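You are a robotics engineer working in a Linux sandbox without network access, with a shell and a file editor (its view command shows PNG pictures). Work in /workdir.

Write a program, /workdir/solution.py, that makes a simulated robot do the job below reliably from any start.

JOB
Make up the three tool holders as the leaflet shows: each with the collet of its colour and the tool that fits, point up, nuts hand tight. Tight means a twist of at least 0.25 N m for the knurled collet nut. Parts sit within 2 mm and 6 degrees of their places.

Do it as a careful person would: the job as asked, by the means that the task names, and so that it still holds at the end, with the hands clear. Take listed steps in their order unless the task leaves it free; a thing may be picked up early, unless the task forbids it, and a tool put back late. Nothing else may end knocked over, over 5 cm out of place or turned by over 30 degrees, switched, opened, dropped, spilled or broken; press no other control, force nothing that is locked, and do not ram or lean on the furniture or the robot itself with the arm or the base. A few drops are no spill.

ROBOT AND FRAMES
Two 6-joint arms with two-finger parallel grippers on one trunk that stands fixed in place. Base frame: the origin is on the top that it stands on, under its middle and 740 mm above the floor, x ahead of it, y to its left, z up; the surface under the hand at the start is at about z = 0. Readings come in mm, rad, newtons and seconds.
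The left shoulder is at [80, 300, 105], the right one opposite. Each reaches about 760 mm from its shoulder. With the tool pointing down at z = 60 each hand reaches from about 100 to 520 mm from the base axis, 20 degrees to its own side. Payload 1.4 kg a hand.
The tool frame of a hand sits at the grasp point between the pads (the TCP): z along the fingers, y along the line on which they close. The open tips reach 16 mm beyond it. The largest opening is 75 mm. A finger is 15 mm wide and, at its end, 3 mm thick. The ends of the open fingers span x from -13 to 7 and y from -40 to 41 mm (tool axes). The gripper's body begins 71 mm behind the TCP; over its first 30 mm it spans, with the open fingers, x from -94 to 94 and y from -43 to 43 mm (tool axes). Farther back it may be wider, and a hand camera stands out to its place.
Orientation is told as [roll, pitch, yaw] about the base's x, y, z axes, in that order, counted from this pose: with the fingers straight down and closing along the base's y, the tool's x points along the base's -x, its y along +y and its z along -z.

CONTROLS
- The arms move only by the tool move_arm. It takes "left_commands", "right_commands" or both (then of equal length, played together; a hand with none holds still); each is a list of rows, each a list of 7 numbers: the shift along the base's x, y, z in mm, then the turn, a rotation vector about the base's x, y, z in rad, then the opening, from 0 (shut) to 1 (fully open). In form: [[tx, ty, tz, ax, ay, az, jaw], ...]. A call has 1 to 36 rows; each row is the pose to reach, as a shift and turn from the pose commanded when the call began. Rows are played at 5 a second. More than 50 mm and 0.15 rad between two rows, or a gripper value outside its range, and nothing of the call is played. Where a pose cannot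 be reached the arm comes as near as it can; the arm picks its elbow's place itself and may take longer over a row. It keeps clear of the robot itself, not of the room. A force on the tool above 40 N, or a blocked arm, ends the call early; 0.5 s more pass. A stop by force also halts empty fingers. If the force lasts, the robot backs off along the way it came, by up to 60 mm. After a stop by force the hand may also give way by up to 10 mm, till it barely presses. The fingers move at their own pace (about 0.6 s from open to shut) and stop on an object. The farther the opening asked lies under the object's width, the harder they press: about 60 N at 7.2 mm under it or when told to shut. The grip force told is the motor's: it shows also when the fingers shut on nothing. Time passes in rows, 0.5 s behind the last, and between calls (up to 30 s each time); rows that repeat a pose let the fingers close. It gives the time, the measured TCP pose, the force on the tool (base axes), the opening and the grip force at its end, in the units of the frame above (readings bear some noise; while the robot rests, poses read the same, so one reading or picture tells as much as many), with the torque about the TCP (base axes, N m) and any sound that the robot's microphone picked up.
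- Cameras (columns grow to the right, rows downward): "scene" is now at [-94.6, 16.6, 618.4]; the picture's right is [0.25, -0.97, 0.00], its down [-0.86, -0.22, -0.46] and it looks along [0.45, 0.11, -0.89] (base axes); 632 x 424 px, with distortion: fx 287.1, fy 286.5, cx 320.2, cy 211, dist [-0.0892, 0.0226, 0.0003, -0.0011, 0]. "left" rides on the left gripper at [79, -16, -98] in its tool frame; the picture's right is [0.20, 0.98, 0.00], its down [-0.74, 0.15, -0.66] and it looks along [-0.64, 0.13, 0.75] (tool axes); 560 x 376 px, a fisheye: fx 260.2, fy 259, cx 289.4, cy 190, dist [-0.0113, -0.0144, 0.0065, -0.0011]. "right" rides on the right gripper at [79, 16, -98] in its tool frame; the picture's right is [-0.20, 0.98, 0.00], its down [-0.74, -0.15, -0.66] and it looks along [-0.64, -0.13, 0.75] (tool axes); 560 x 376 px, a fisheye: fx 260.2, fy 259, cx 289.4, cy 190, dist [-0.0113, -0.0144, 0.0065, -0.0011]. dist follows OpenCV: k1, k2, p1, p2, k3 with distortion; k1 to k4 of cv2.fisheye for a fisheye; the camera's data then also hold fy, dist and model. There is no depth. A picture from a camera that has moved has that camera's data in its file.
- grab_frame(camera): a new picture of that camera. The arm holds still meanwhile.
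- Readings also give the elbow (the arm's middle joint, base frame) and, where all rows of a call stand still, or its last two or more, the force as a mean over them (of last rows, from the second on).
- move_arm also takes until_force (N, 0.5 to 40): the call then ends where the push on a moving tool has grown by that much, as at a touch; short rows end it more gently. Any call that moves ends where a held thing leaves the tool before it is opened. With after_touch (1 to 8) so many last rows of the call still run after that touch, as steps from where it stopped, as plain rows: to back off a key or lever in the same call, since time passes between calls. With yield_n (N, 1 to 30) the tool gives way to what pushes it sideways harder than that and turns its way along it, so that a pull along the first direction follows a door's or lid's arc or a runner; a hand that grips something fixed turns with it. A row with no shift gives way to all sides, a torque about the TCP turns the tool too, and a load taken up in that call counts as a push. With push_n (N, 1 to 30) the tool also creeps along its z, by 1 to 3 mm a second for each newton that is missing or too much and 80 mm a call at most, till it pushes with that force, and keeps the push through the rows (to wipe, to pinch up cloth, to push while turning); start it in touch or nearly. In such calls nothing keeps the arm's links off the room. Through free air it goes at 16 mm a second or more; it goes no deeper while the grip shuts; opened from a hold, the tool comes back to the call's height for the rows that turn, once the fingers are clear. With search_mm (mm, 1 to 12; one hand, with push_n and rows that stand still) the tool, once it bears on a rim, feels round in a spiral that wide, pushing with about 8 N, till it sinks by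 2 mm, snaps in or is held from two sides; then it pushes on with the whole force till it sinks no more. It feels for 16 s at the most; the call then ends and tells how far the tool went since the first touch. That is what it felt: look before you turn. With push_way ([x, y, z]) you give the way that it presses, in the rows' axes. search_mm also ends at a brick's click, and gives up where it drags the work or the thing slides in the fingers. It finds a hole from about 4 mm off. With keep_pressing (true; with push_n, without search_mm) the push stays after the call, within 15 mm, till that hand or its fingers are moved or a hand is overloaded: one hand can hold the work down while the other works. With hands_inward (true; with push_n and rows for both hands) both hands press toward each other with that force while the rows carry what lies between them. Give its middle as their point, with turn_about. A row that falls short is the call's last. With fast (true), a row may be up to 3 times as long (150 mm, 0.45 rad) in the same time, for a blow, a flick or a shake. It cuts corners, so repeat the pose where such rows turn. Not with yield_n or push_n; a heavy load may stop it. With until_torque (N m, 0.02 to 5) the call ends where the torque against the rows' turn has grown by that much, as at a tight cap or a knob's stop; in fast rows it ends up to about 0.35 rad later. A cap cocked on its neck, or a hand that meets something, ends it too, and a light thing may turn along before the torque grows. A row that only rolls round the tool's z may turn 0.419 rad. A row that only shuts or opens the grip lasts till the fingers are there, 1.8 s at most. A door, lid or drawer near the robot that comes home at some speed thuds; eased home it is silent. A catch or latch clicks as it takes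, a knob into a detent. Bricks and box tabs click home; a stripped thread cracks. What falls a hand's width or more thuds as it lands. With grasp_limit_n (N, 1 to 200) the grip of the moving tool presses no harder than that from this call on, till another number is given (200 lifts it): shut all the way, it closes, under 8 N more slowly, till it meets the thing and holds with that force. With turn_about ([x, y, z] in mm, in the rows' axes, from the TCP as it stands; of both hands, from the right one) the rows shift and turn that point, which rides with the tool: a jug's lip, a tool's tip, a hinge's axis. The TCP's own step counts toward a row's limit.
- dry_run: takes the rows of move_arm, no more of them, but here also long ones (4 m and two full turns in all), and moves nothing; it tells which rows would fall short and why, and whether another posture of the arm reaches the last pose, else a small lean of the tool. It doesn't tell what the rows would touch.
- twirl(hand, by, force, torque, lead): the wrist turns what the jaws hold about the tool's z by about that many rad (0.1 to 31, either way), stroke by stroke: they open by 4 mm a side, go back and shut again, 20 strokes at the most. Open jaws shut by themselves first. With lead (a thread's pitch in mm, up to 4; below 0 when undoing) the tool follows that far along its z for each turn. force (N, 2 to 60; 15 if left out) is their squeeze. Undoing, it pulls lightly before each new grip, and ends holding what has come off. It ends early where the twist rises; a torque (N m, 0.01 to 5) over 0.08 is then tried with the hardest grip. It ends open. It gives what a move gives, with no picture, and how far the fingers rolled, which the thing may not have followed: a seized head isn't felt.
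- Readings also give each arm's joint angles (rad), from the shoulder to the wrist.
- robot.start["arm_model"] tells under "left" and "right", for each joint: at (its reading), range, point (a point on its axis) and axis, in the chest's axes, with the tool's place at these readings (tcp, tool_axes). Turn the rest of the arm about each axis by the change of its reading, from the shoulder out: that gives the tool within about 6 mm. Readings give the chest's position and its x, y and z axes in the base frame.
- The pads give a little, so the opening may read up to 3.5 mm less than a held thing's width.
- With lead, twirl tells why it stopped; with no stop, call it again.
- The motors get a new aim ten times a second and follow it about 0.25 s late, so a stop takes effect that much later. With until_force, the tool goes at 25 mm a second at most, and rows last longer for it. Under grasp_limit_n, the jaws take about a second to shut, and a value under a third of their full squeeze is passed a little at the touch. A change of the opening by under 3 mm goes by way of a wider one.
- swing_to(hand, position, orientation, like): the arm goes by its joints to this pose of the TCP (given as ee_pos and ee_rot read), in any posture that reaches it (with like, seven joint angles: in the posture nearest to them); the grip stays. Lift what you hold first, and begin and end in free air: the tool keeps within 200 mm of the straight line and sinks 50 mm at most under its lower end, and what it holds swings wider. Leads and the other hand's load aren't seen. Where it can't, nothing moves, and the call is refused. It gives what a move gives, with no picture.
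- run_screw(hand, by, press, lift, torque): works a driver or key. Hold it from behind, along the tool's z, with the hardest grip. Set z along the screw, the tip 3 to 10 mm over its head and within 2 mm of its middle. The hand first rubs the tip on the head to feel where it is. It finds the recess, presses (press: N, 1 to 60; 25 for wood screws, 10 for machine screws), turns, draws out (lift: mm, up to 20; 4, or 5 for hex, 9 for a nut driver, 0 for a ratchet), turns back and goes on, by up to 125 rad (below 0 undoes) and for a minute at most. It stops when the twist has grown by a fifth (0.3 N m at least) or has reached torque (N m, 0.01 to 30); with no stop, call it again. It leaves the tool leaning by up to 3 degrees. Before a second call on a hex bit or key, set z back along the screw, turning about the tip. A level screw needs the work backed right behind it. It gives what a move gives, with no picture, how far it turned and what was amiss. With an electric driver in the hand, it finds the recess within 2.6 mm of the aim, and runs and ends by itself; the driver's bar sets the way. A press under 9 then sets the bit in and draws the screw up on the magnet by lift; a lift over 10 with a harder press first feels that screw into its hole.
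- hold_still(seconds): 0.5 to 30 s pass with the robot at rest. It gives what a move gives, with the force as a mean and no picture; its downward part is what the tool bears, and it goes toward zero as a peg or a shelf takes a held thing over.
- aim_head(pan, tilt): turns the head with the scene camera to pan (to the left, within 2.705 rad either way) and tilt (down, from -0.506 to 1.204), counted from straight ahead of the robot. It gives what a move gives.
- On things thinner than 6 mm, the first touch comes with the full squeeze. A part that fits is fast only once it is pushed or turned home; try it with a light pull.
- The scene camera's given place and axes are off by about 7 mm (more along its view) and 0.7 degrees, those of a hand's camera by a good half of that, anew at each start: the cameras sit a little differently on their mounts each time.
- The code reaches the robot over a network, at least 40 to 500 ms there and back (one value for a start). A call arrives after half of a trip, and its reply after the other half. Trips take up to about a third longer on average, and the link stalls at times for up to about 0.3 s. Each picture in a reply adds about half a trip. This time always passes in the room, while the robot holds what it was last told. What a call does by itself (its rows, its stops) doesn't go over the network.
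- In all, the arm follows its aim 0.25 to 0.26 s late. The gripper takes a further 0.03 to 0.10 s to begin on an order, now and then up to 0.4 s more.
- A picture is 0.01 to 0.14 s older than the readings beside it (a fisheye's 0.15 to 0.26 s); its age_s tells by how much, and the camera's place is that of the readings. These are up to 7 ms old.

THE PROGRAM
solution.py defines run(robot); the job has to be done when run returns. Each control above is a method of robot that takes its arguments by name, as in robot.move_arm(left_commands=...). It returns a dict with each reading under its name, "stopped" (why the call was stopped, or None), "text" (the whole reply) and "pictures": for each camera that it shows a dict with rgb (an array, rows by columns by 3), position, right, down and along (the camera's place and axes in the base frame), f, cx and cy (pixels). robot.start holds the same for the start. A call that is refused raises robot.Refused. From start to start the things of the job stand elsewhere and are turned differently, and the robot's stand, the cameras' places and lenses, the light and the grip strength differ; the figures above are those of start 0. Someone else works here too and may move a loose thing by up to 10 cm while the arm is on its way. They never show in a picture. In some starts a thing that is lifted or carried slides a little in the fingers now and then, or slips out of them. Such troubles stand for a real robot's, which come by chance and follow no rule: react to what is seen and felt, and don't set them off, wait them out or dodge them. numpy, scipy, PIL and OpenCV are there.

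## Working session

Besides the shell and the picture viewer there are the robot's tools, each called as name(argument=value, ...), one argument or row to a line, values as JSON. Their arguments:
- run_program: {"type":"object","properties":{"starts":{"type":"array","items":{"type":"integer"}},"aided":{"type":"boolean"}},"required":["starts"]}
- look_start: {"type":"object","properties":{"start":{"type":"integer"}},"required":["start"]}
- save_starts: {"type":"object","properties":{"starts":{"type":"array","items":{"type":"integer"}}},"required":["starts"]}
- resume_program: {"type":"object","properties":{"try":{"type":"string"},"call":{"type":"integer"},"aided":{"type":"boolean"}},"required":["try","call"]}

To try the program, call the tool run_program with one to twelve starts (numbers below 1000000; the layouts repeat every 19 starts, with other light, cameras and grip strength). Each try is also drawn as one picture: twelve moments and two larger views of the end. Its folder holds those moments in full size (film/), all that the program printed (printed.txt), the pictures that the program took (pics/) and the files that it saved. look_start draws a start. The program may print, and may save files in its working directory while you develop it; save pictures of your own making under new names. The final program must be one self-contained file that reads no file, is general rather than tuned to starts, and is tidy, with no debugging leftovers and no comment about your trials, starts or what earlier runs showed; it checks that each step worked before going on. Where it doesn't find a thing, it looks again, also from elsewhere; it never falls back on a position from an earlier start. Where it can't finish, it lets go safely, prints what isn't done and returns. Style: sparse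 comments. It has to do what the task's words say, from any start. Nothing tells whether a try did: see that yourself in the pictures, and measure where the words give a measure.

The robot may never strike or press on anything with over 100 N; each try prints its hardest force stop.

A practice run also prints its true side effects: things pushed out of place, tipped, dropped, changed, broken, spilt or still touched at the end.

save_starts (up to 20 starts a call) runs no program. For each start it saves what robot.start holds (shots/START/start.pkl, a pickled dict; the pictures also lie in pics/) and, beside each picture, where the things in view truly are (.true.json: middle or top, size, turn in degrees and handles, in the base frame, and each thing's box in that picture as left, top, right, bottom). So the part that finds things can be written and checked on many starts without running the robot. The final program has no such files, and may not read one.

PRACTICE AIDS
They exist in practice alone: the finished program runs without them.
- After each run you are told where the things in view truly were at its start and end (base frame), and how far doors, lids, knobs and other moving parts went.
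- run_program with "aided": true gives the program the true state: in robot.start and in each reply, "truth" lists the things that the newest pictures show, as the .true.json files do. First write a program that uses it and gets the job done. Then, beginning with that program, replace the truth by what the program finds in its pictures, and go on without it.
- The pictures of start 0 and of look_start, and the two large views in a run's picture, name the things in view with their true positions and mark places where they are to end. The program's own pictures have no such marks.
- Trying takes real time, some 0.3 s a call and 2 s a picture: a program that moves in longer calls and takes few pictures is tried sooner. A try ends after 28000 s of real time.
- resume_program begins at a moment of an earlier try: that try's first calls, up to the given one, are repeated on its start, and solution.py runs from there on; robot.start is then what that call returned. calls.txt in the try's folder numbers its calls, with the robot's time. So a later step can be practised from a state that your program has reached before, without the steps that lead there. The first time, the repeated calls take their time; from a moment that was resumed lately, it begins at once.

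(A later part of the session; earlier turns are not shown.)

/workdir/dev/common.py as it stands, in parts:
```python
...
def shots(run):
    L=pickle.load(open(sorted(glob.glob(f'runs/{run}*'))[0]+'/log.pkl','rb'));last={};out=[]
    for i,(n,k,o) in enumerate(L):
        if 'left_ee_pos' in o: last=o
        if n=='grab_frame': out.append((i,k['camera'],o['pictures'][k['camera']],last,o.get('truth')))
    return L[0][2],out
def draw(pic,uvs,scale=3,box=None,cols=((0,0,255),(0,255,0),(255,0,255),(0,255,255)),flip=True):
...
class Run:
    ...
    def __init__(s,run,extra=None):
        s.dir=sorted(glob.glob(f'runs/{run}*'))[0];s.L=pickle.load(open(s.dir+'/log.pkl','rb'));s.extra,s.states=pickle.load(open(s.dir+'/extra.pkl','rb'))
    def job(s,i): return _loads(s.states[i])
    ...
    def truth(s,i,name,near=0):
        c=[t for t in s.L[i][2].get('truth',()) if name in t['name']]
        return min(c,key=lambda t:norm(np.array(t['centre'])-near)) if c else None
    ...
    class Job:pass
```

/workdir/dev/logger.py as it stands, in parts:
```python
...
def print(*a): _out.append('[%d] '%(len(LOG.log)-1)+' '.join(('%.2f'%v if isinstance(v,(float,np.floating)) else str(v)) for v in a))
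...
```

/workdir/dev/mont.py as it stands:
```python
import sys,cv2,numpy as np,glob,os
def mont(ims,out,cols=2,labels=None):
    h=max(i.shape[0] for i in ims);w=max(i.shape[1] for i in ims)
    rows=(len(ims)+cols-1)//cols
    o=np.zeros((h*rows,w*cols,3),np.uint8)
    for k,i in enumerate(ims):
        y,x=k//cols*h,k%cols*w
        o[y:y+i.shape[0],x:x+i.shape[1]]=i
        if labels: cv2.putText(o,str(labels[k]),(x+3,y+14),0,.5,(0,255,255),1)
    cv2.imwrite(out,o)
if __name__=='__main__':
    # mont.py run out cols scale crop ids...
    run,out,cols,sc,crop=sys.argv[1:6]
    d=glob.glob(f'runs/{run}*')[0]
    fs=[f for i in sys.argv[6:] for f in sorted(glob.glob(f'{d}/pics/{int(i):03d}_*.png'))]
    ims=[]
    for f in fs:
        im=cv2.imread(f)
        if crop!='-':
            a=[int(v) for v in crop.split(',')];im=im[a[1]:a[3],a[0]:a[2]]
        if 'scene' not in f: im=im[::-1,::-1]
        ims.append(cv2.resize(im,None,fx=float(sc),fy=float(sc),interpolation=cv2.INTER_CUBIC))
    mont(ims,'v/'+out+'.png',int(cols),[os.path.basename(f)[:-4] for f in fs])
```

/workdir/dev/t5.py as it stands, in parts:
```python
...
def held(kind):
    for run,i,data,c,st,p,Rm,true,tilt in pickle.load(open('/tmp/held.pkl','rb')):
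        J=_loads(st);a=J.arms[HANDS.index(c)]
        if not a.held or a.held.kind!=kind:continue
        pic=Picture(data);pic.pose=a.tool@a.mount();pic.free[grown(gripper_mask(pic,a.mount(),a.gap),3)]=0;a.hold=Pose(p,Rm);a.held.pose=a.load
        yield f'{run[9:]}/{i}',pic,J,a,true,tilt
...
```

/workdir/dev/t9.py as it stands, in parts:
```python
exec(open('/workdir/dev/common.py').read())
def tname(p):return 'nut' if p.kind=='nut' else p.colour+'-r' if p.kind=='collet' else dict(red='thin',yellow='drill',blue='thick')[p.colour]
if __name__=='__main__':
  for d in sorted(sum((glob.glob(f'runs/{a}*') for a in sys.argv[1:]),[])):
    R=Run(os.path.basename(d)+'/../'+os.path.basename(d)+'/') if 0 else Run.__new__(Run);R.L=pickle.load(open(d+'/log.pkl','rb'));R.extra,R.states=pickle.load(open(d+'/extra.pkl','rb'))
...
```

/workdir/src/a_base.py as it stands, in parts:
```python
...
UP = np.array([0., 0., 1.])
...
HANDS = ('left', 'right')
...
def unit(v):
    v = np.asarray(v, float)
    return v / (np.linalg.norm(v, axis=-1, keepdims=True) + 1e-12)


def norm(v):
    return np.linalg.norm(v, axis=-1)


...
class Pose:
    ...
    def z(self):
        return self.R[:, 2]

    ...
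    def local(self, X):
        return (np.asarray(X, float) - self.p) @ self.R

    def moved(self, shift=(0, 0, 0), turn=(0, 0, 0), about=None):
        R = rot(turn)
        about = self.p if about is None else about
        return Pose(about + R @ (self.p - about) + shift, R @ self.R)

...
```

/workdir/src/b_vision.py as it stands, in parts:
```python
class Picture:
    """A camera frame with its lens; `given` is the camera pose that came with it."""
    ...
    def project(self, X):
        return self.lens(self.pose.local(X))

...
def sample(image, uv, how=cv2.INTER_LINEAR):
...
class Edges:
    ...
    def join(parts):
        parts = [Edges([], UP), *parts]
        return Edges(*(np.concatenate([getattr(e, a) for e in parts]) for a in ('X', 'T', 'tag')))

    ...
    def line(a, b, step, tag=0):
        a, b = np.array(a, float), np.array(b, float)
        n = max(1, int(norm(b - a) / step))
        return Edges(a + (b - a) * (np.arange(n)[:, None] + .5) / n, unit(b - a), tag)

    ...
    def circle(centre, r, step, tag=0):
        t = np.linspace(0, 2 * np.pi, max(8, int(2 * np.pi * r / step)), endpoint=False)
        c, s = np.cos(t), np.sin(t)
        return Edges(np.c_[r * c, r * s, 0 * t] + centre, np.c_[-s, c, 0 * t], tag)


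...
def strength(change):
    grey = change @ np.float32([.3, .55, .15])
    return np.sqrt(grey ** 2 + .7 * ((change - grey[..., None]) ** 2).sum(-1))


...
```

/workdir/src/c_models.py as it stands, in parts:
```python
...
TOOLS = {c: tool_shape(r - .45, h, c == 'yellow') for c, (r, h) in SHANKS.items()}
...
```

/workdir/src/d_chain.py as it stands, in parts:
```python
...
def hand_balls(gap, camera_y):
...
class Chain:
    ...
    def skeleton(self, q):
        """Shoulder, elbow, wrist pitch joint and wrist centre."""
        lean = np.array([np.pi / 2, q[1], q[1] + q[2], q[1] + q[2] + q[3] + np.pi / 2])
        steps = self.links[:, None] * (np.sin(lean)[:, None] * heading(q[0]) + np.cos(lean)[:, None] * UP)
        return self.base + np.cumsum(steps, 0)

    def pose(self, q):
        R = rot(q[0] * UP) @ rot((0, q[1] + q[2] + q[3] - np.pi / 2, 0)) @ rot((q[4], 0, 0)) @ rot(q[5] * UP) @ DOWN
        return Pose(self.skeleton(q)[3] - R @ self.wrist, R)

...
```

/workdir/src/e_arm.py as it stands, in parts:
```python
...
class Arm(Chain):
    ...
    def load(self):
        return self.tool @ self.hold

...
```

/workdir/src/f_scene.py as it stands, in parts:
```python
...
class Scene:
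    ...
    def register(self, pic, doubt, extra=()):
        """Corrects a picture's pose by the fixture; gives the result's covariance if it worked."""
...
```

View /workdir/v/m.png

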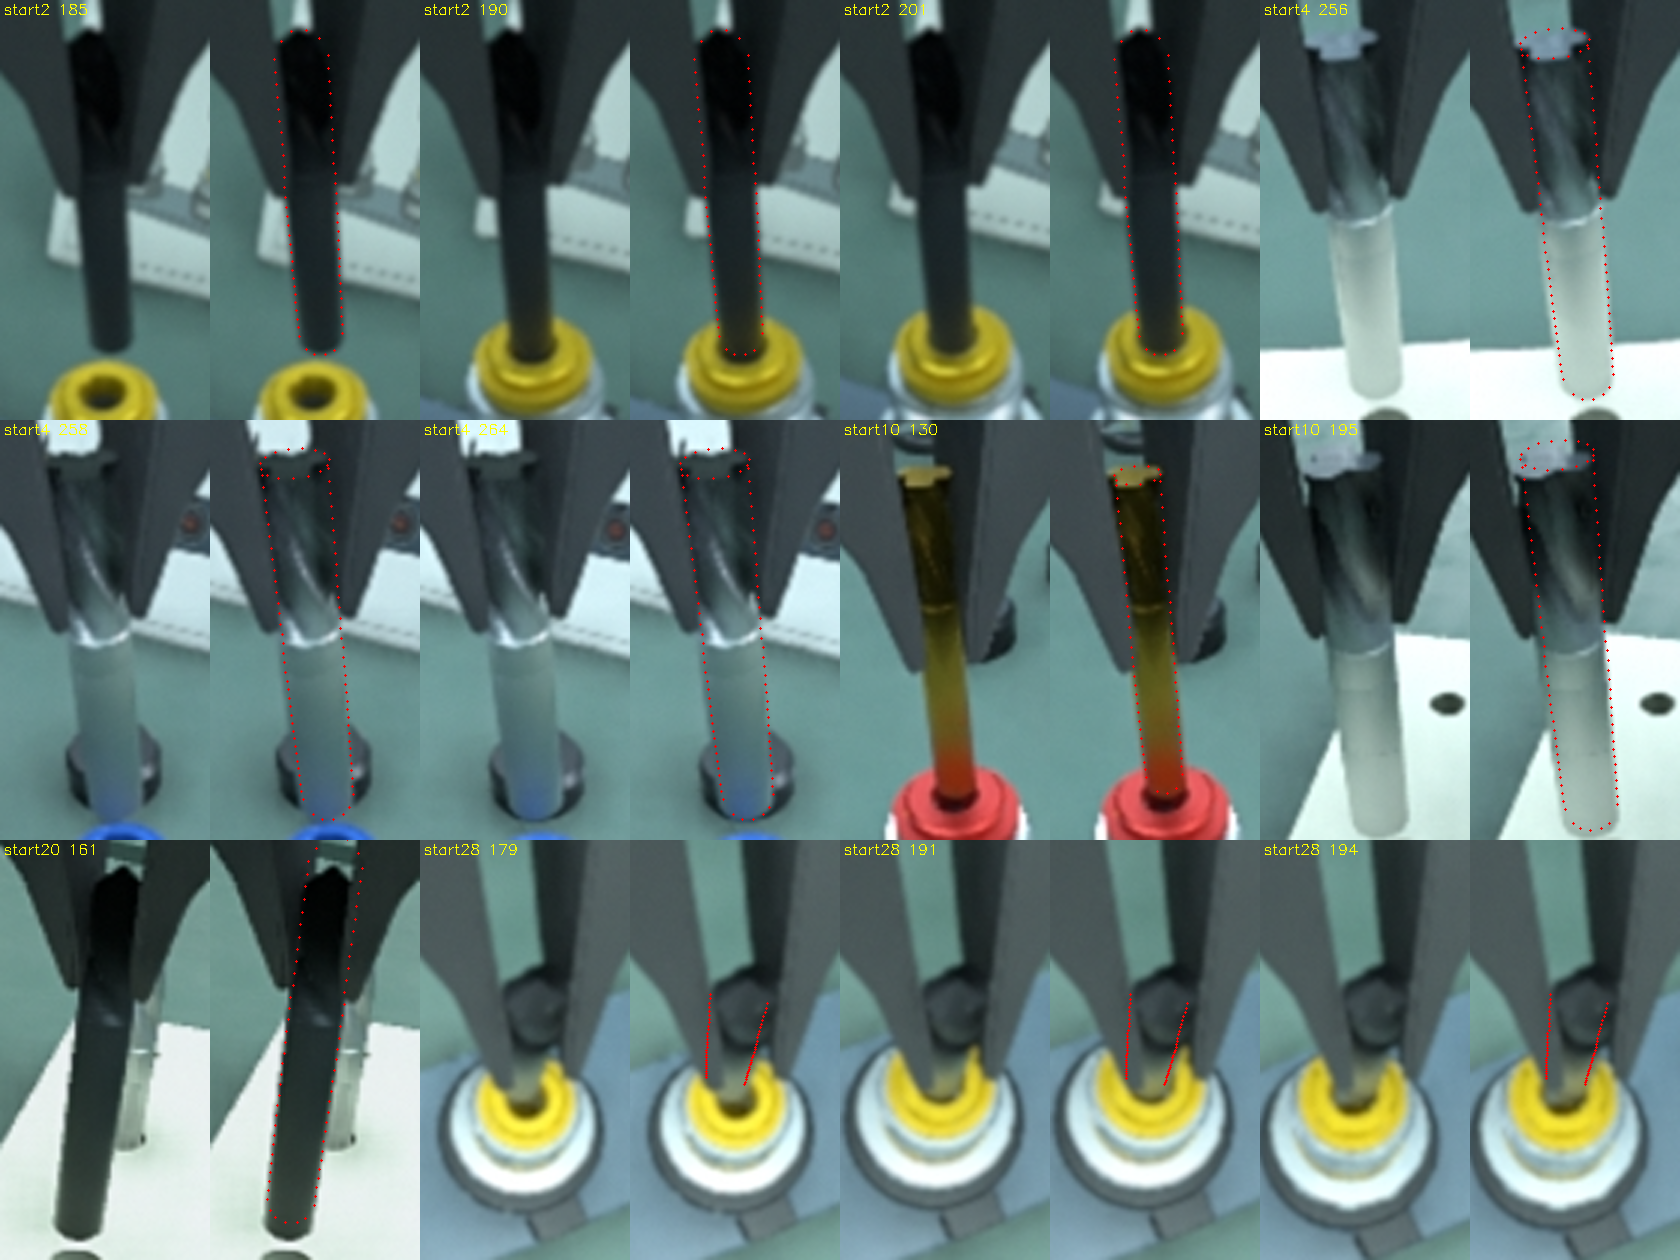

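```bash
cd /workdir && cat > dev/t10.py <<'E'
exec(open('/workdir/dev/common.py').read())
def tname(p):return 'nut' if p.kind=='nut' else p.colour+'-r' if p.kind=='collet' else dict(red='thin',yellow='drill',blue='thick')[p.colour]
def episodes(*runs):
  E=[]
  for d in sorted(sum((glob.glob(f'runs/{a}*') for a in runs),[])):
    R=Run.__new__(Run);R.L=pickle.load(open(d+'/log.pkl','rb'));R.extra,R.states=pickle.load(open(d+'/extra.pkl','rb'))
    prev=None;cur=None
    for i,(n,k,o) in enumerate(R.L):
        if n!='grab_frame' or k['camera']=='scene' or i not in R.states:continue
        J=R.job(i);a=J.arms[HANDS.index(k['camera'])]
        if not a.held or a.held.kind!='tool':cur=None;continue
        if cur is None:cur=dict(name=d[5:],colour=a.held.colour,hold=(a.hold.p,a.hold.R),shots=[]);E.append(cur)
        t=R.truth(i,tname(a.held));rel=J.scene.fixture(np.array(t['centre'])-J.F)-a.tool(Pose(*cur['hold'])(UP*a.held.shape.height/2)) if t else np.zeros(3)
        cur['shots'].append((i,o['pictures'][k['camera']],(a.tool.p,a.tool.R),(a.mount().p,a.mount().R),a.gap,-rel[2],[h.pose.p for h in J.scene.holders.values()]))
    for e in E:e['shots']=e['shots'][:7]
  return E
if __name__=='__main__':
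    pickle.dump(episodes('011','016','017'),open('/tmp/ep.pkl','wb'))
E
python3 dev/t10.py; cat > dev/t11.py <<'E'
exec(open('/workdir/dev/common.py').read())
E=pickle.load(open('/tmp/ep.pkl','rb'))
def pattern(pic,shape,pose):
    eye=pose.local(pic.pose.p);front=unit(eye*(1,1,0));side=np.cross(UP,front)
    a=np.linspace(-.75,.75,9)[:,None,None];z=np.arange(shape.height-37,shape.height+6,.5)[:,None]
    X=shape.radius*(np.sin(a)*side+np.cos(a)*front)+z*UP
    t=np.log(sample(pic.tone,pic.project(pose(X))))
    g=np.sqrt(strength(t[:,2:]-t[:,:-2])+.003)
    g=g-cv2.blur(g,(13,1))
    return unit(g.ravel())
S=np.arange(-4,24,.5)
for e in E:
    shape=TOOLS[e['colour']];hold=Pose(*e['hold']);ref=None;out=[]
    for i,data,tool,mount,gap,true,H in e['shots'][:5]:
        pic=Picture(data);pic.pose=Pose(*mount)
        if ref is None:ref=pattern(pic,shape,hold);continue
        sc=np.array([ref@pattern(pic,shape,hold.moved(-s*hold.z)) for s in S])
        near=np.abs(S-true)<2.1;b=sc.argmax()
        out.append('%s%d:%.0f %.1f %.2f/%.2f'%('' if near[b] else '!!!',i,true,S[b],sc[near].max(),sc[np.abs(S-S[near][sc[near].argmax()])>2].max()))
    print(e['name'],e['colour'],'%.1f'%np.arctan2(-hold.z[0],-hold.z[2]),' | '.join(out).replace('0.','.'))
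E
python3 dev/t11.py
```

```text
011_start0 red 0.8 116:-1 .0 .83/.35 | 127:-1 .0 .57/.30 | 137:-1 .0 .59/.32 | 147:-1 .0 .64/.34
011_start0 blue 0.3 1482:1 .0 .45/.15 | 1488:0 .0 .45/.18 | 1490:0 .0 .44/.17
011_start13 red 0.4 117:1 .0 .78/.37 | 124:1 .0 .78/.39 | 127:1 .0 .78/.33 | 129:1 .0 .78/.35
011_start13 yellow 0.3 221:1 .0 .73/.13 | 226:1 .0 .77/.13 | 228:1 .0 .68/.17 | 231:1 .0 .75/.13
011_start8 yellow 1.0 199:13 12.5 .57/.21 | 212:12 12.5 .58/.23 | 222:12 12.5 .56/.23 | 230:12 13.0 .58/.24
011_start8 blue 0.4 !!!307:4 2.0 .41/.17 | 314:4 2.0 .49/.18 | !!!316:4 2.0 .39/.26 | 324:4 2.0 .52/.23
011_start9 blue 0.4 235:2 .0 .43/.12 | 242:1 .0 .43/.14 | 245:1 .0 .44/.17 | 253:2 .0 .40/.14
016_start6 red 0.3 124:2 .0 .90/.43 | 126:0 .0 .85/.46 | 136:1 .0 .86/.40 | 138:1 .0 .85/.38
016_start6 yellow 0.3 165:1 .0 .87/.14 | 167:-0 .0 .67/.14 | 174:1 .0 .75/.14
016_start6 blue 0.4 192:1 .0 .89/.12 | 194:0 .0 .75/.16 | 202:0 .0 .72/.12 | 206:0 .0 .73/.18
016_start9 red 0.3 155:-1 .0 .73/.20 | 157:-0 .0 .74/.22 | 162:-0 .0 .74/.21 | 166:0 .0 .73/.18
016_start9 blue 0.4 247:0 .0 .88/.20 | 249:1 .0 .54/.29 | 257:2 .0 .53/.15 | 265:1 .0 .59/.19
017_start10 red 0.3 115:-0 .0 .77/.34 | 117:-0 .0 .64/.23 | 123:-1 .0 .54/.23 | 130:-1 .0 .55/.26
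017_start10 yellow 0.4 151:-0 .0 .90/.20 | 153:-1 .0 .68/.15 | 162:-1 .0 .69/.23 | 165:0 .0 .69/.24
017_start10 blue 0.4 195:0 .0 .86/.12 | !!!197:0 -4.0 .33/.34 | 206:0 .0 .34/.09 | !!!211:2 .0 .25/.30
017_start12 red 0.7 118:0 .0 .81/.50 | 120:1 .0 .65/.43 | 127:-0 .0 .72/.42 | 133:-1 .0 .64/.40
017_start12 yellow 0.3 153:-0 .0 .87/.22 | 155:1 .0 .84/.14 | 166:1 .0 .66/.23 | 173:0 .0 .63/.24
017_start12 blue 0.4 216:-0 .0 .90/.10 | 218:1 .0 .67/.13 | 225:-0 .0 .71/.12 | 230:0 .0 .71/.11
017_start15 red 0.3 129:0 .0 .84/.21 | 131:1 .0 .52/.22 | 142:1 .0 .61/.17 | 148:0 .0 .48/.19
017_start15 yellow 1.0 196:0 .0 .84/.38 | 198:0 .0 .57/.29 | 206:-0 .5 .50/.33
017_start15 blue 0.3 227:1 .0 .88/.14 | 229:1 .0 .62/.21 | 235:1 .0 .65/.17
017_start19 red 0.8 122:0 .0 .81/.20 | 124:1 .0 .70/.42 | 133:-0 .0 .70/.39 | 141:0 .0 .69/.43
017_start19 yellow 0.5 172:0 .0 .89/.11 | 174:1 .0 .81/.13 | 179:0 .0 .78/.14 | 183:0 .0 .77/.21
017_start19 blue 0.3 205:2 .0 .87/.14 | 207:1 .0 .54/.25 | 219:1 .0 .62/.25 | 222:0 .0 .64/.23
017_start2 red 0.4 130:-0 .0 .86/.23 | 132:-0 .0 .67/.29 | 140:-0 .0 .73/.27 | 143:0 .0 .73/.25
017_start2 yellow 0.3 183:0 .0 .85/.22 | 185:0 .0 .64/.13 | 190:0 .0 .62/.11 | 196:1 .0 .62/.12
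017_start2 blue 0.5 501:0 .0 .83/.08 | 503:1 .0 .43/.11 | 509:1 .0 .42/.14 | 518:0 .0 .44/.15
017_start20 red 0.3 114:0 .0 .86/.33 | 116:1 .0 .61/.28 | 123:1 .0 .73/.27 | 129:1 .0 .73/.27
017_start20 yellow 0.7 161:6 5.5 .69/.08 | 163:6 5.5 .63/.21 | 170:6 5.5 .61/.17
017_start20 blue 0.4 189:-0 .0 .83/.15 | !!!191:1 -4.0 .26/.31 | !!!203:1 -4.0 .29/.33 | !!!205:0 -4.0 .28/.34
017_start25 red 0.3 129:1 .0 .92/.46 | 131:1 .0 .88/.49 | 138:1 .0 .87/.50 | 146:0 .0 .86/.50
017_start25 yellow 0.3 176:0 .0 .90/.14 | 178:0 .0 .71/.16 | 186:1 .0 .82/.22 | 188:1 .0 .83/.20
017_start25 blue 0.3 226:0 .0 .89/.15 | 228:0 .0 .79/.19 | 235:-0 .0 .81/.18
017_start28 red 0.3 135:0 .0 .81/.31 | 137:0 .0 .42/.21 | 142:0 .0 .44/.19
017_start28 yellow -0.4 177:1 .0 .79/.22 | 179:-0 -.5 .67/.29 | 191:-0 -.5 .70/.28 | 194:-0 -.5 .67/.26
017_start28 blue 0.4 260:-1 .0 .86/.14 | 262:-0 .0 .50/.39 | 268:0 .0 .57/.37
017_start3 red 0.3 126:1 .0 .79/.24 | 128:0 .0 .67/.23 | 132:0 .0 .72/.17
017_start3 yellow 0.3 151:-0 .0 .71/.24 | 153:0 .0 .64/.26 | 157:1 .0 .64/.27
017_start3 blue 0.3 176:0 .0 .91/.17 | 178:1 .0 .76/.17 | 185:0 .0 .76/.15 | 188:0 .0 .76/.16
017_start4 red 0.4 121:0 .0 .84/.22 | 123:0 .0 .54/.39 | 134:0 .0 .55/.40 | 142:0 .0 .55/.40
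017_start4 yellow 0.4 167:0 .0 .90/.16 | 169:0 .0 .63/.23 | 180:-0 .5 .67/.20 | 190:0 .5 .65/.23
017_start4 blue 0.4 256:0 .0 .81/.11 | 258:-0 .0 .47/.26 | 264:1 .0 .48/.24 | 270:0 .0 .59/.22
017_start5 yellow 0.3 178:0 .0 .69/.18 | 180:0 .0 .78/.18 | 193:-0 .0 .77/.07 | 195:-0 .0 .81/.13
017_start5 blue 0.4 217:1 .0 .86/.13 | 219:1 .0 .40/.39 | 231:1 .0 .47/.38 | 234:0 .0 .46/.37
017_start7 red 0.3 111:0 .0 .81/.42 | 113:-0 .0 .71/.41 | 119:-0 .0 .71/.38 | 127:-0 .0 .73/.45
017_start7 yellow 0.3 145:0 .0 .88/.15 | 147:-0 .0 .81/.18 | 153:-0 .0 .73/.16 | 162:-0 .0 .68/.22
017_start7 blue 0.5 191:1 .0 .83/.36 | 193:-0 .0 .38/.13 | 201:-0 .0 .44/.20
```

```bash
cd /workdir && cat > dev/t11.py <<'E'
exec(open('/workdir/dev/common.py').read())
E=pickle.load(open('/tmp/ep.pkl','rb'))
for e in E:
    e['pics']=[]
    for i,data,tool,mount,gap,true,H in e['shots'][:4]:
        pic=Picture(data);pic.pose=Pose(*mount);del pic.rgb;e['pics'].append((i,pic,true))
    del e['shots']
def pattern(pic,shape,pose,lo=37,hi=6,cap=9,row=0,w=.75,eps=.003,blur=13,step=1):
    eye=pose.local(pic.pose.p);front=unit(eye*(1,1,0));side=np.cross(UP,front)
    a=np.linspace(-w,w,9)[:,None,None];z=np.arange(max(shape.height-lo,-5),shape.height+hi,.5)[:,None]
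    X=shape.radius*(np.sin(a)*side+np.cos(a)*front)+z*UP
    t=np.log(sample(pic.tone,pic.project(pose(X))))
    g=np.sqrt(np.minimum(strength(t[:,2*step:]-t[:,:-2*step]),cap)+eps)
    g=g-cv2.blur(g,(blur,1));g=g-row*g.mean(0)
    return unit(g.ravel())
S=np.arange(-2,24,.5)
def test(**k):
  M=[]
  for e in E:
    shape=TOOLS[e['colour']];hold=Pose(*e['hold']);ref=None
    for i,pic,true in e['pics']:
        if ref is None:ref=pattern(pic,shape,hold,**k);continue
        true=0 if true<3 else 2 if true<5 else true
        sc=np.array([ref@pattern(pic,shape,hold.moved(-s*hold.z),**k) for s in S])
        near=np.abs(S-true)<1.3
        M.append((sc[near].max()-sc[np.abs(S-true)>2].max(),true))
  M=np.array(M);print(k,np.sort(M[:,0])[:8],np.median(M[:,0]).round(2),M[M[:,1]>0,0].min().round(2))
for k in ({},dict(cap=.1),dict(cap=.05),dict(cap=.025),dict(row=.5),dict(row=.8),dict(hi=2),dict(lo=99),dict(lo=99,cap=.05),dict(lo=45,cap=.05),dict(w=1.1),dict(blur=7),dict(blur=7,cap=.05,row=.4,w=1.,hi=3),dict(blur=7,cap=.05,row=.4,w=1.,hi=3,lo=99),dict(blur=9,row=.4,w=1.,hi=3,lo=99)):test(**k)
E
python3 dev/t11.py
```

```text
{} [0.15 0.15 0.16 0.17 0.18 0.2  0.21 0.22] 0.46 0.33
{'cap': 0.1} [0.02 0.02 0.06 0.08 0.08 0.08 0.1  0.11] 0.35 0.08
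{'cap': 0.05} [-0.05 -0.02  0.01  0.02  0.02  0.03  0.03  0.04] 0.24 -0.02
{'cap': 0.025} [-0.07 -0.06 -0.05 -0.03 -0.03 -0.02 -0.01 -0.01] 0.13 -0.07
{'row': 0.5} [0.13 0.15 0.18 0.18 0.19 0.2  0.2  0.2 ] 0.45 0.25
{'row': 0.8} [0.09 0.11 0.11 0.13 0.14 0.15 0.15 0.15] 0.44 0.19
{'hi': 2} [0.12 0.13 0.15 0.16 0.18 0.19 0.2  0.21] 0.42 0.27
{'lo': 99} [-0.23 -0.01  0.01  0.03  0.04  0.1   0.13  0.14] 0.34 0.19
{'lo': 99, 'cap': 0.05} [-0.1  -0.1  -0.08 -0.08 -0.07 -0.05 -0.05 -0.05] 0.14 -0.1
{'lo': 45, 'cap': 0.05} [-0.02 -0.02  0.01  0.01  0.02  0.02  0.02  0.03] 0.23 -0.02
{'w': 1.1} [0.17 0.17 0.18 0.18 0.2  0.22 0.23 0.24] 0.51 0.32
{'blur': 7} [0.09 0.1  0.14 0.15 0.15 0.18 0.19 0.2 ] 0.43 0.24
{'blur': 7, 'cap': 0.05, 'row': 0.4, 'w': 1.0, 'hi': 3} [-0.09 -0.07 -0.06 -0.05 -0.05 -0.05 -0.04 -0.03] 0.13 -0.09
{'blur': 7, 'cap': 0.05, 'row': 0.4, 'w': 1.0, 'hi': 3, 'lo': 99} [-0.06 -0.05 -0.04 -0.04 -0.04 -0.03 -0.03 -0.03] 0.11 -0.06
{'blur': 9, 'row': 0.4, 'w': 1.0, 'hi': 3, 'lo': 99} [0.07 0.09 0.1  0.16 0.16 0.17 0.17 0.19] 0.41 0.16
```

```bash
cd /workdir && python3 - <<'E'
s=open('dev/t11.py').read()
s=s[:s.index('for k in ({}')].replace("S=np.arange(-2,24,.5)","S=np.arange(-8,20,.5)").replace("step=1)","step=1,pw=.5,lg=1)").replace("np.sqrt(np.minimum(strength(t[:,2*step:]-t[:,:-2*step]),cap)+eps)","(strength(t[:,2*step:]-t[:,:-2*step])+eps)**pw").replace("    g=(str","    t=t if lg else np.exp(t)/8\n    g=(str")
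s+="for k in ({},dict(w=1.1),dict(w=1.3),dict(w=1.1,blur=25),dict(w=1.1,pw=1),dict(w=1.1,pw=.3),dict(w=1.1,lg=0),dict(w=1.1,row=.4),dict(w=1.1,row=.4,blur=25),dict(w=1.2,row=.6,blur=41),dict(w=1.2,row=.6,blur=41,lg=0)):test(**k)\n"
open('dev/t11.py','w').write(s)
E
python3 dev/t11.py
```

```text
{} [-0.13 -0.08 -0.05  0.01  0.04  0.06  0.12  0.16] 0.5 0.23
{'w': 1.1} [-0.04  0.06  0.07  0.12  0.13  0.18  0.18  0.19] 0.53 0.28
{'w': 1.3} [0.03 0.11 0.15 0.18 0.21 0.21 0.24 0.24] 0.53 0.3
{'w': 1.1, 'blur': 25} [0.02 0.06 0.09 0.12 0.14 0.17 0.17 0.2 ] 0.58 0.35
{'w': 1.1, 'pw': 1} [-0.21 -0.13 -0.09 -0.07  0.02  0.02  0.04  0.08] 0.6 0.46
{'w': 1.1, 'pw': 0.3} [0.02 0.11 0.12 0.15 0.17 0.19 0.21 0.21] 0.49 0.21
{'w': 1.1, 'lg': 0} [-0.05  0.03  0.06  0.1   0.12  0.13  0.14  0.14] 0.56 0.18
{'w': 1.1, 'row': 0.4} [0.08 0.08 0.11 0.12 0.19 0.19 0.2  0.2 ] 0.52 0.25
{'w': 1.1, 'row': 0.4, 'blur': 25} [0.1  0.14 0.16 0.17 0.18 0.18 0.22 0.23] 0.56 0.26
{'w': 1.2, 'row': 0.6, 'blur': 41} [0.09 0.09 0.11 0.14 0.15 0.15 0.2  0.21] 0.56 0.14
{'w': 1.2, 'row': 0.6, 'blur': 41, 'lg': 0} [0.05 0.05 0.08 0.09 0.11 0.11 0.18 0.18] 0.59 0.05
```

```bash
cd /workdir && cat > dev/t7.py <<'E'
exec(open('/workdir/dev/common.py').read())
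from scipy.optimize import differential_evolution,minimize
R=Run('015_start0')
class F:start=R.L[0][2]
J=Job(F);a=J.arms[1];D=pickle.load(open('/tmp/self2.pkl','rb'))
print(R.extra[5][2][:600])
D=[(D[i][0],(D[i][1]+D[i+1][1])/2) for i in range(len(D)) if D[i][2]]
gap=np.array([d[0] for d in D]);Q=np.array([d[1] for d in D]);P=[a.pose(q) for q in Q];PR=np.array([p.R for p in P]);PP=np.array([p.p for p in P])-a.base*(1,1,0)
SK=np.array([a.skeleton(q) for q in Q])-a.base*(1,1,0)
# where is the shoulder in the tool frame at the boundary
L=np.einsum('nij,ni->nj',PR,SK[:,0]-PP)
pickle.dump((L,gap,Q),open('/tmp/L.pkl','wb'))
im=np.full((900,1800,3),255,np.uint8)
for l,g,q in zip(L,gap,Q):
    c=cv2.applyColorMap(np.uint8([[np.clip((-l[2]+10)*2.3,0,255)]]),cv2.COLORMAP_JET)[0,0].tolist()
    cv2.circle(im,(int(450+900*(g==28)+3*l[1]),int(600-3*l[0])),5,c,-1 if abs(q[0])<.7 else 1)
for o in (450,1350):
    for k in range(-150,201,50):cv2.line(im,(o+3*k,0),(o+3*k,900),(200,200,200));cv2.line(im,(0,600-3*k),(1800,600-3*k),(200,200,200) if k else (0,0,0))
cv2.imwrite('v/m.png',im)
E
python3 dev/t7.py
```

```text
right hand would fall short: row 23, 24, 25, 26, 27, 28, 29, 30, 31, 32, 33, 34, 35 (row 23: the arm would meet the robot's body; short by 8.0 mm and 0.0 rad; no clear posture reaches the last pose from here)
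```

View /workdir/v/m.png

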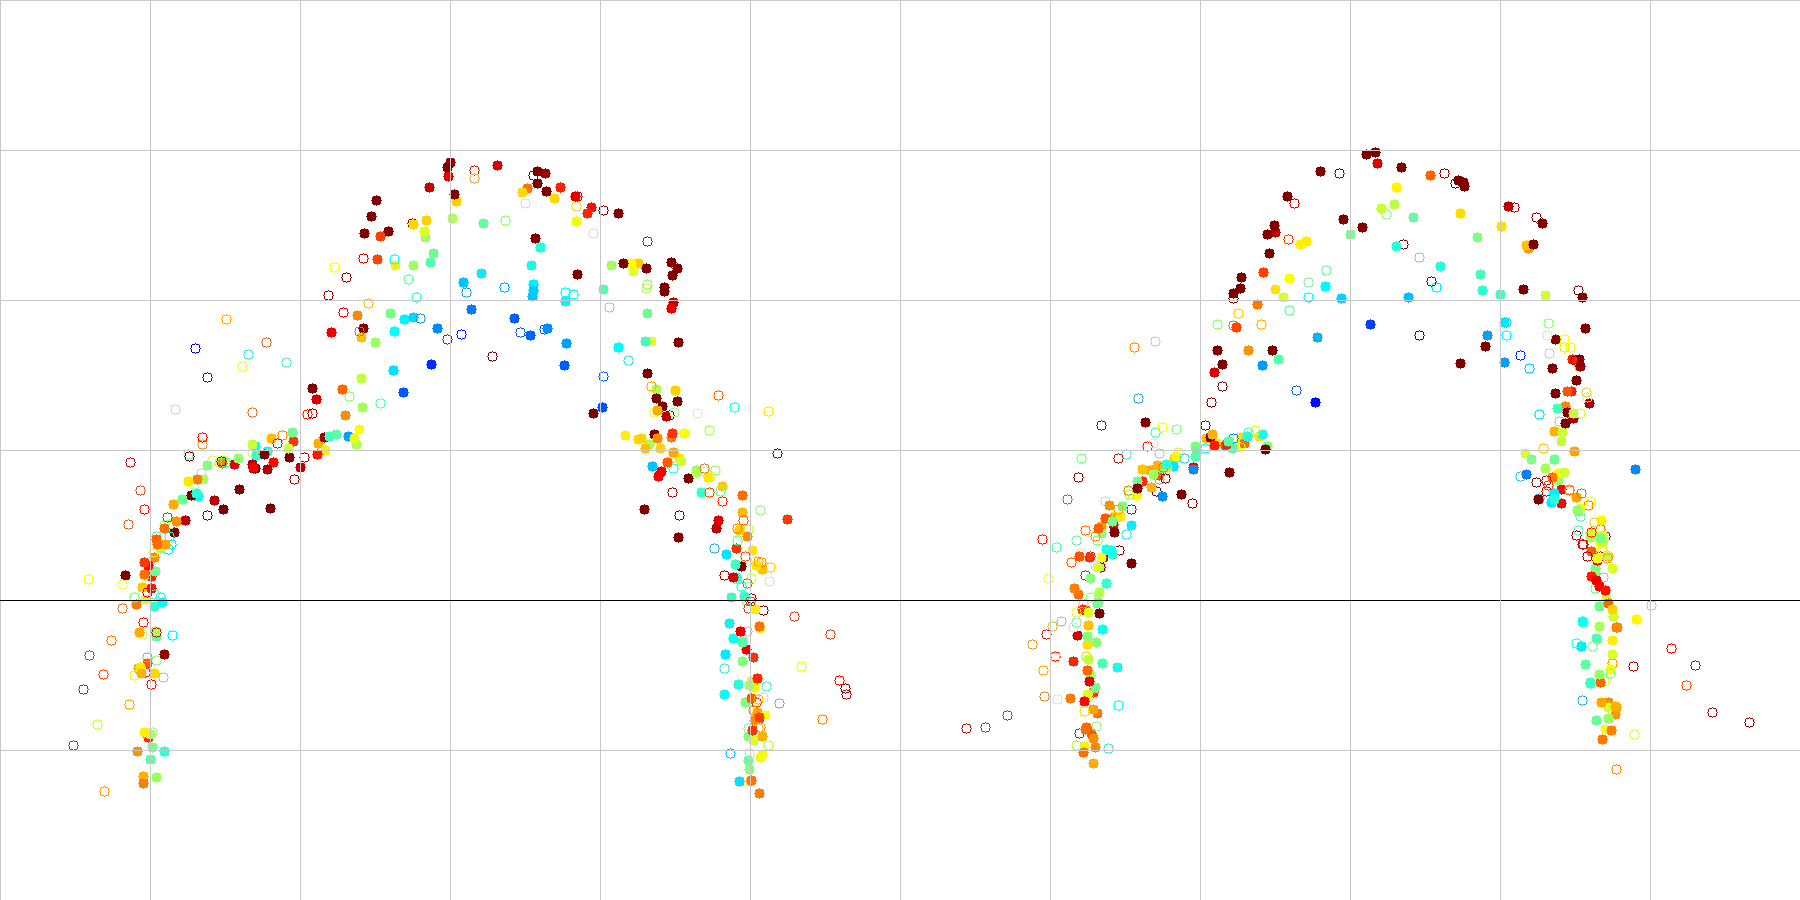

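```bash
cd /workdir && cat >> dev/t7.py <<'E'
def balls(g):
    B=hand_balls(int(g),16).copy();b=B[-26:-6]
    b[:]=[(x,y,-80,18) for x in (-11,-35,-60,-84) for y in np.linspace(-1,1,5)*max(g/2+6,25)]
    return B
BB={g:balls(g) for g in (28,60)};rr=BB[28][:,3]
W=np.array([p(BB[g][:,:3]) for p,g in zip(P,gap)])-a.base*(1,1,0)
def seg(X,a,b):
    t=np.clip((X-a)@(b-a)/((b-a)@(b-a)),0,1);return norm(X-a-t[:,None]*(b-a))
D2=np.array([seg(w,s[0],s[1]) for w,s in zip(W,SK)]);D1=norm(W-SK[:,:1])
def parts(p):
    d3=norm(np.maximum(np.abs(W)-(p[2],p[3],p[4]),0))-p[5]
    d4=norm(W[...,:2])-p[6]+np.maximum(W[...,2]-105,0)
    return np.array([D1-p[0],D2-p[1],d3,d4])-rr
rooms=lambda p:parts(p).min((0,2))
f=lambda p:np.abs(rooms(p)).sum()
p=differential_evolution(f,[(30,60),(10,50),(0,50),(0,110),(0,70),(0,60),(20,70)],seed=0,maxiter=45,popsize=7,polish=False).x;print(p,f(p))
r=rooms(p);print(np.percentile(r,[0,2,10,25,50,75,90,98,100]));PP_=parts(p)
which=PP_.min(2).argmin(0)
for w in range(4):
    if (which==w).any():print(w,(which==w).sum(),np.percentile(r[which==w],[0,2,10,25,50,75,90,98,100]))
for i in np.argsort(-r)[:14]:
    w,b=np.unravel_index(PP_[:,i].argmin(),PP_[:,i].shape);print(r[i].round(),Q[i],w,b-len(rr),W[i,b].round())
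E
python3 dev/t7.py
```

```text
right hand would fall short: row 23, 24, 25, 26, 27, 28, 29, 30, 31, 32, 33, 34, 35 (row 23: the arm would meet the robot's body; short by 8.0 mm and 0.0 rad; no clear posture reaches the last pose from here)
[45.25 27.67 25.61 84.22 51.29 11.98 44.6 ] 2603.974595927394
[-15.16 -11.53  -5.55  -2.47  -0.05   2.09   3.73   6.89  14.39]
0 639 [-14.08 -11.53  -6.17  -2.72  -0.08   2.07   3.59   6.04   9.7 ]
1 61 [-4.46 -4.22 -3.44 -1.69  0.28  2.65  4.87  7.62 11.47]
2 162 [-15.16 -11.93  -4.2   -2.1    0.03   2.05   4.03  10.54  14.39]
3 3 [-4.55 -4.46 -4.07 -3.34 -2.12  2.52  5.31  6.79  7.17]
14.0 [-1.09 -0.39  2.34 -0.3   0.38 -1.35] 2 -11 [  42. -106.   86.]
12.0 [ 1.54 -0.28  2.4  -0.46 -0.43  1.36] 2 -29 [ 35. 120.  54.]
11.0 [-0.62 -0.32  2.18 -0.13 -0.09  0.48] 1 -4 [  4. -64. 168.]
11.0 [-1.66 -0.36  2.35 -0.33  0.37 -1.33] 2 -40 [  19. -119.   62.]
11.0 [-1.2  -0.39  2.36 -0.25  0.41 -1.2 ] 2 -28 [ 54. -93.  72.]
10.0 [-0.25 -0.28  2.14 -0.16 -0.06  0.41] 0 -4 [ 42. -51. 165.]
10.0 [ 0.32 -0.09  2.25 -0.19 -0.22  0.47] 0 -4 [ 63. -38. 153.]
9.0 [ 1.11 -0.29  2.34 -0.35 -0.38  1.25] 2 -27 [57. 95. 62.]
9.0 [ 0.19 -0.84  2.55 -0.88  0.31  0.32] 0 -4 [81. 13. 58.]
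8.0 [ 0.4  -0.17  2.22 -0.18 -0.16  0.47] 0 -4 [ 63. -30. 156.]
8.0 [-1.03 -0.39  2.39 -0.22  0.35 -1.01] 2 -11 [  46. -104.   76.]
8.0 [-0.73 -0.38  2.13 -0.12 -0.03  0.42] 1 -4 [  6. -56. 172.]
8.0 [-1.36 -0.22  2.21 -0.32  0.05 -0.46] 2 -110 [  26. -106.   12.]
8.0 [ 0.84 -0.13  2.18 -0.1  -0.17  0.41] 1 -4 [ 67.   6. 171.]
```

```bash
cd /workdir && cat > /tmp/a.py <<'E'
exec(open('/workdir/dev/common.py').read())
R=Run('017_start4');ims=[];lab=[]
for i in range(280,335):
    if R.L[i][0]!='grab_frame':continue
    t=R.truth(i,'thick')
    if not t:continue
    pic,J,a=R.pic(i)
    if a is None:J.scene.register(pic,J.HEAD_DOUBT)
    c=pic.project(J.scene.fixture(np.array(t['centre'])-J.F)).astype(int)
    if c.min()<50 or c[0]>500 or c[1]>325:continue
    ims.append(draw(pic,[],3,(c[0]-50,c[1]-50,c[0]+50,c[1]+50)));lab.append(f"{i} {R.L[i][1]['camera']} {[int(v) for v in t['centre']]}")
mont(ims[:18],'v/m.png',6,lab[:18])
E
python3 /tmp/a.py
```

```text
(no output)
```

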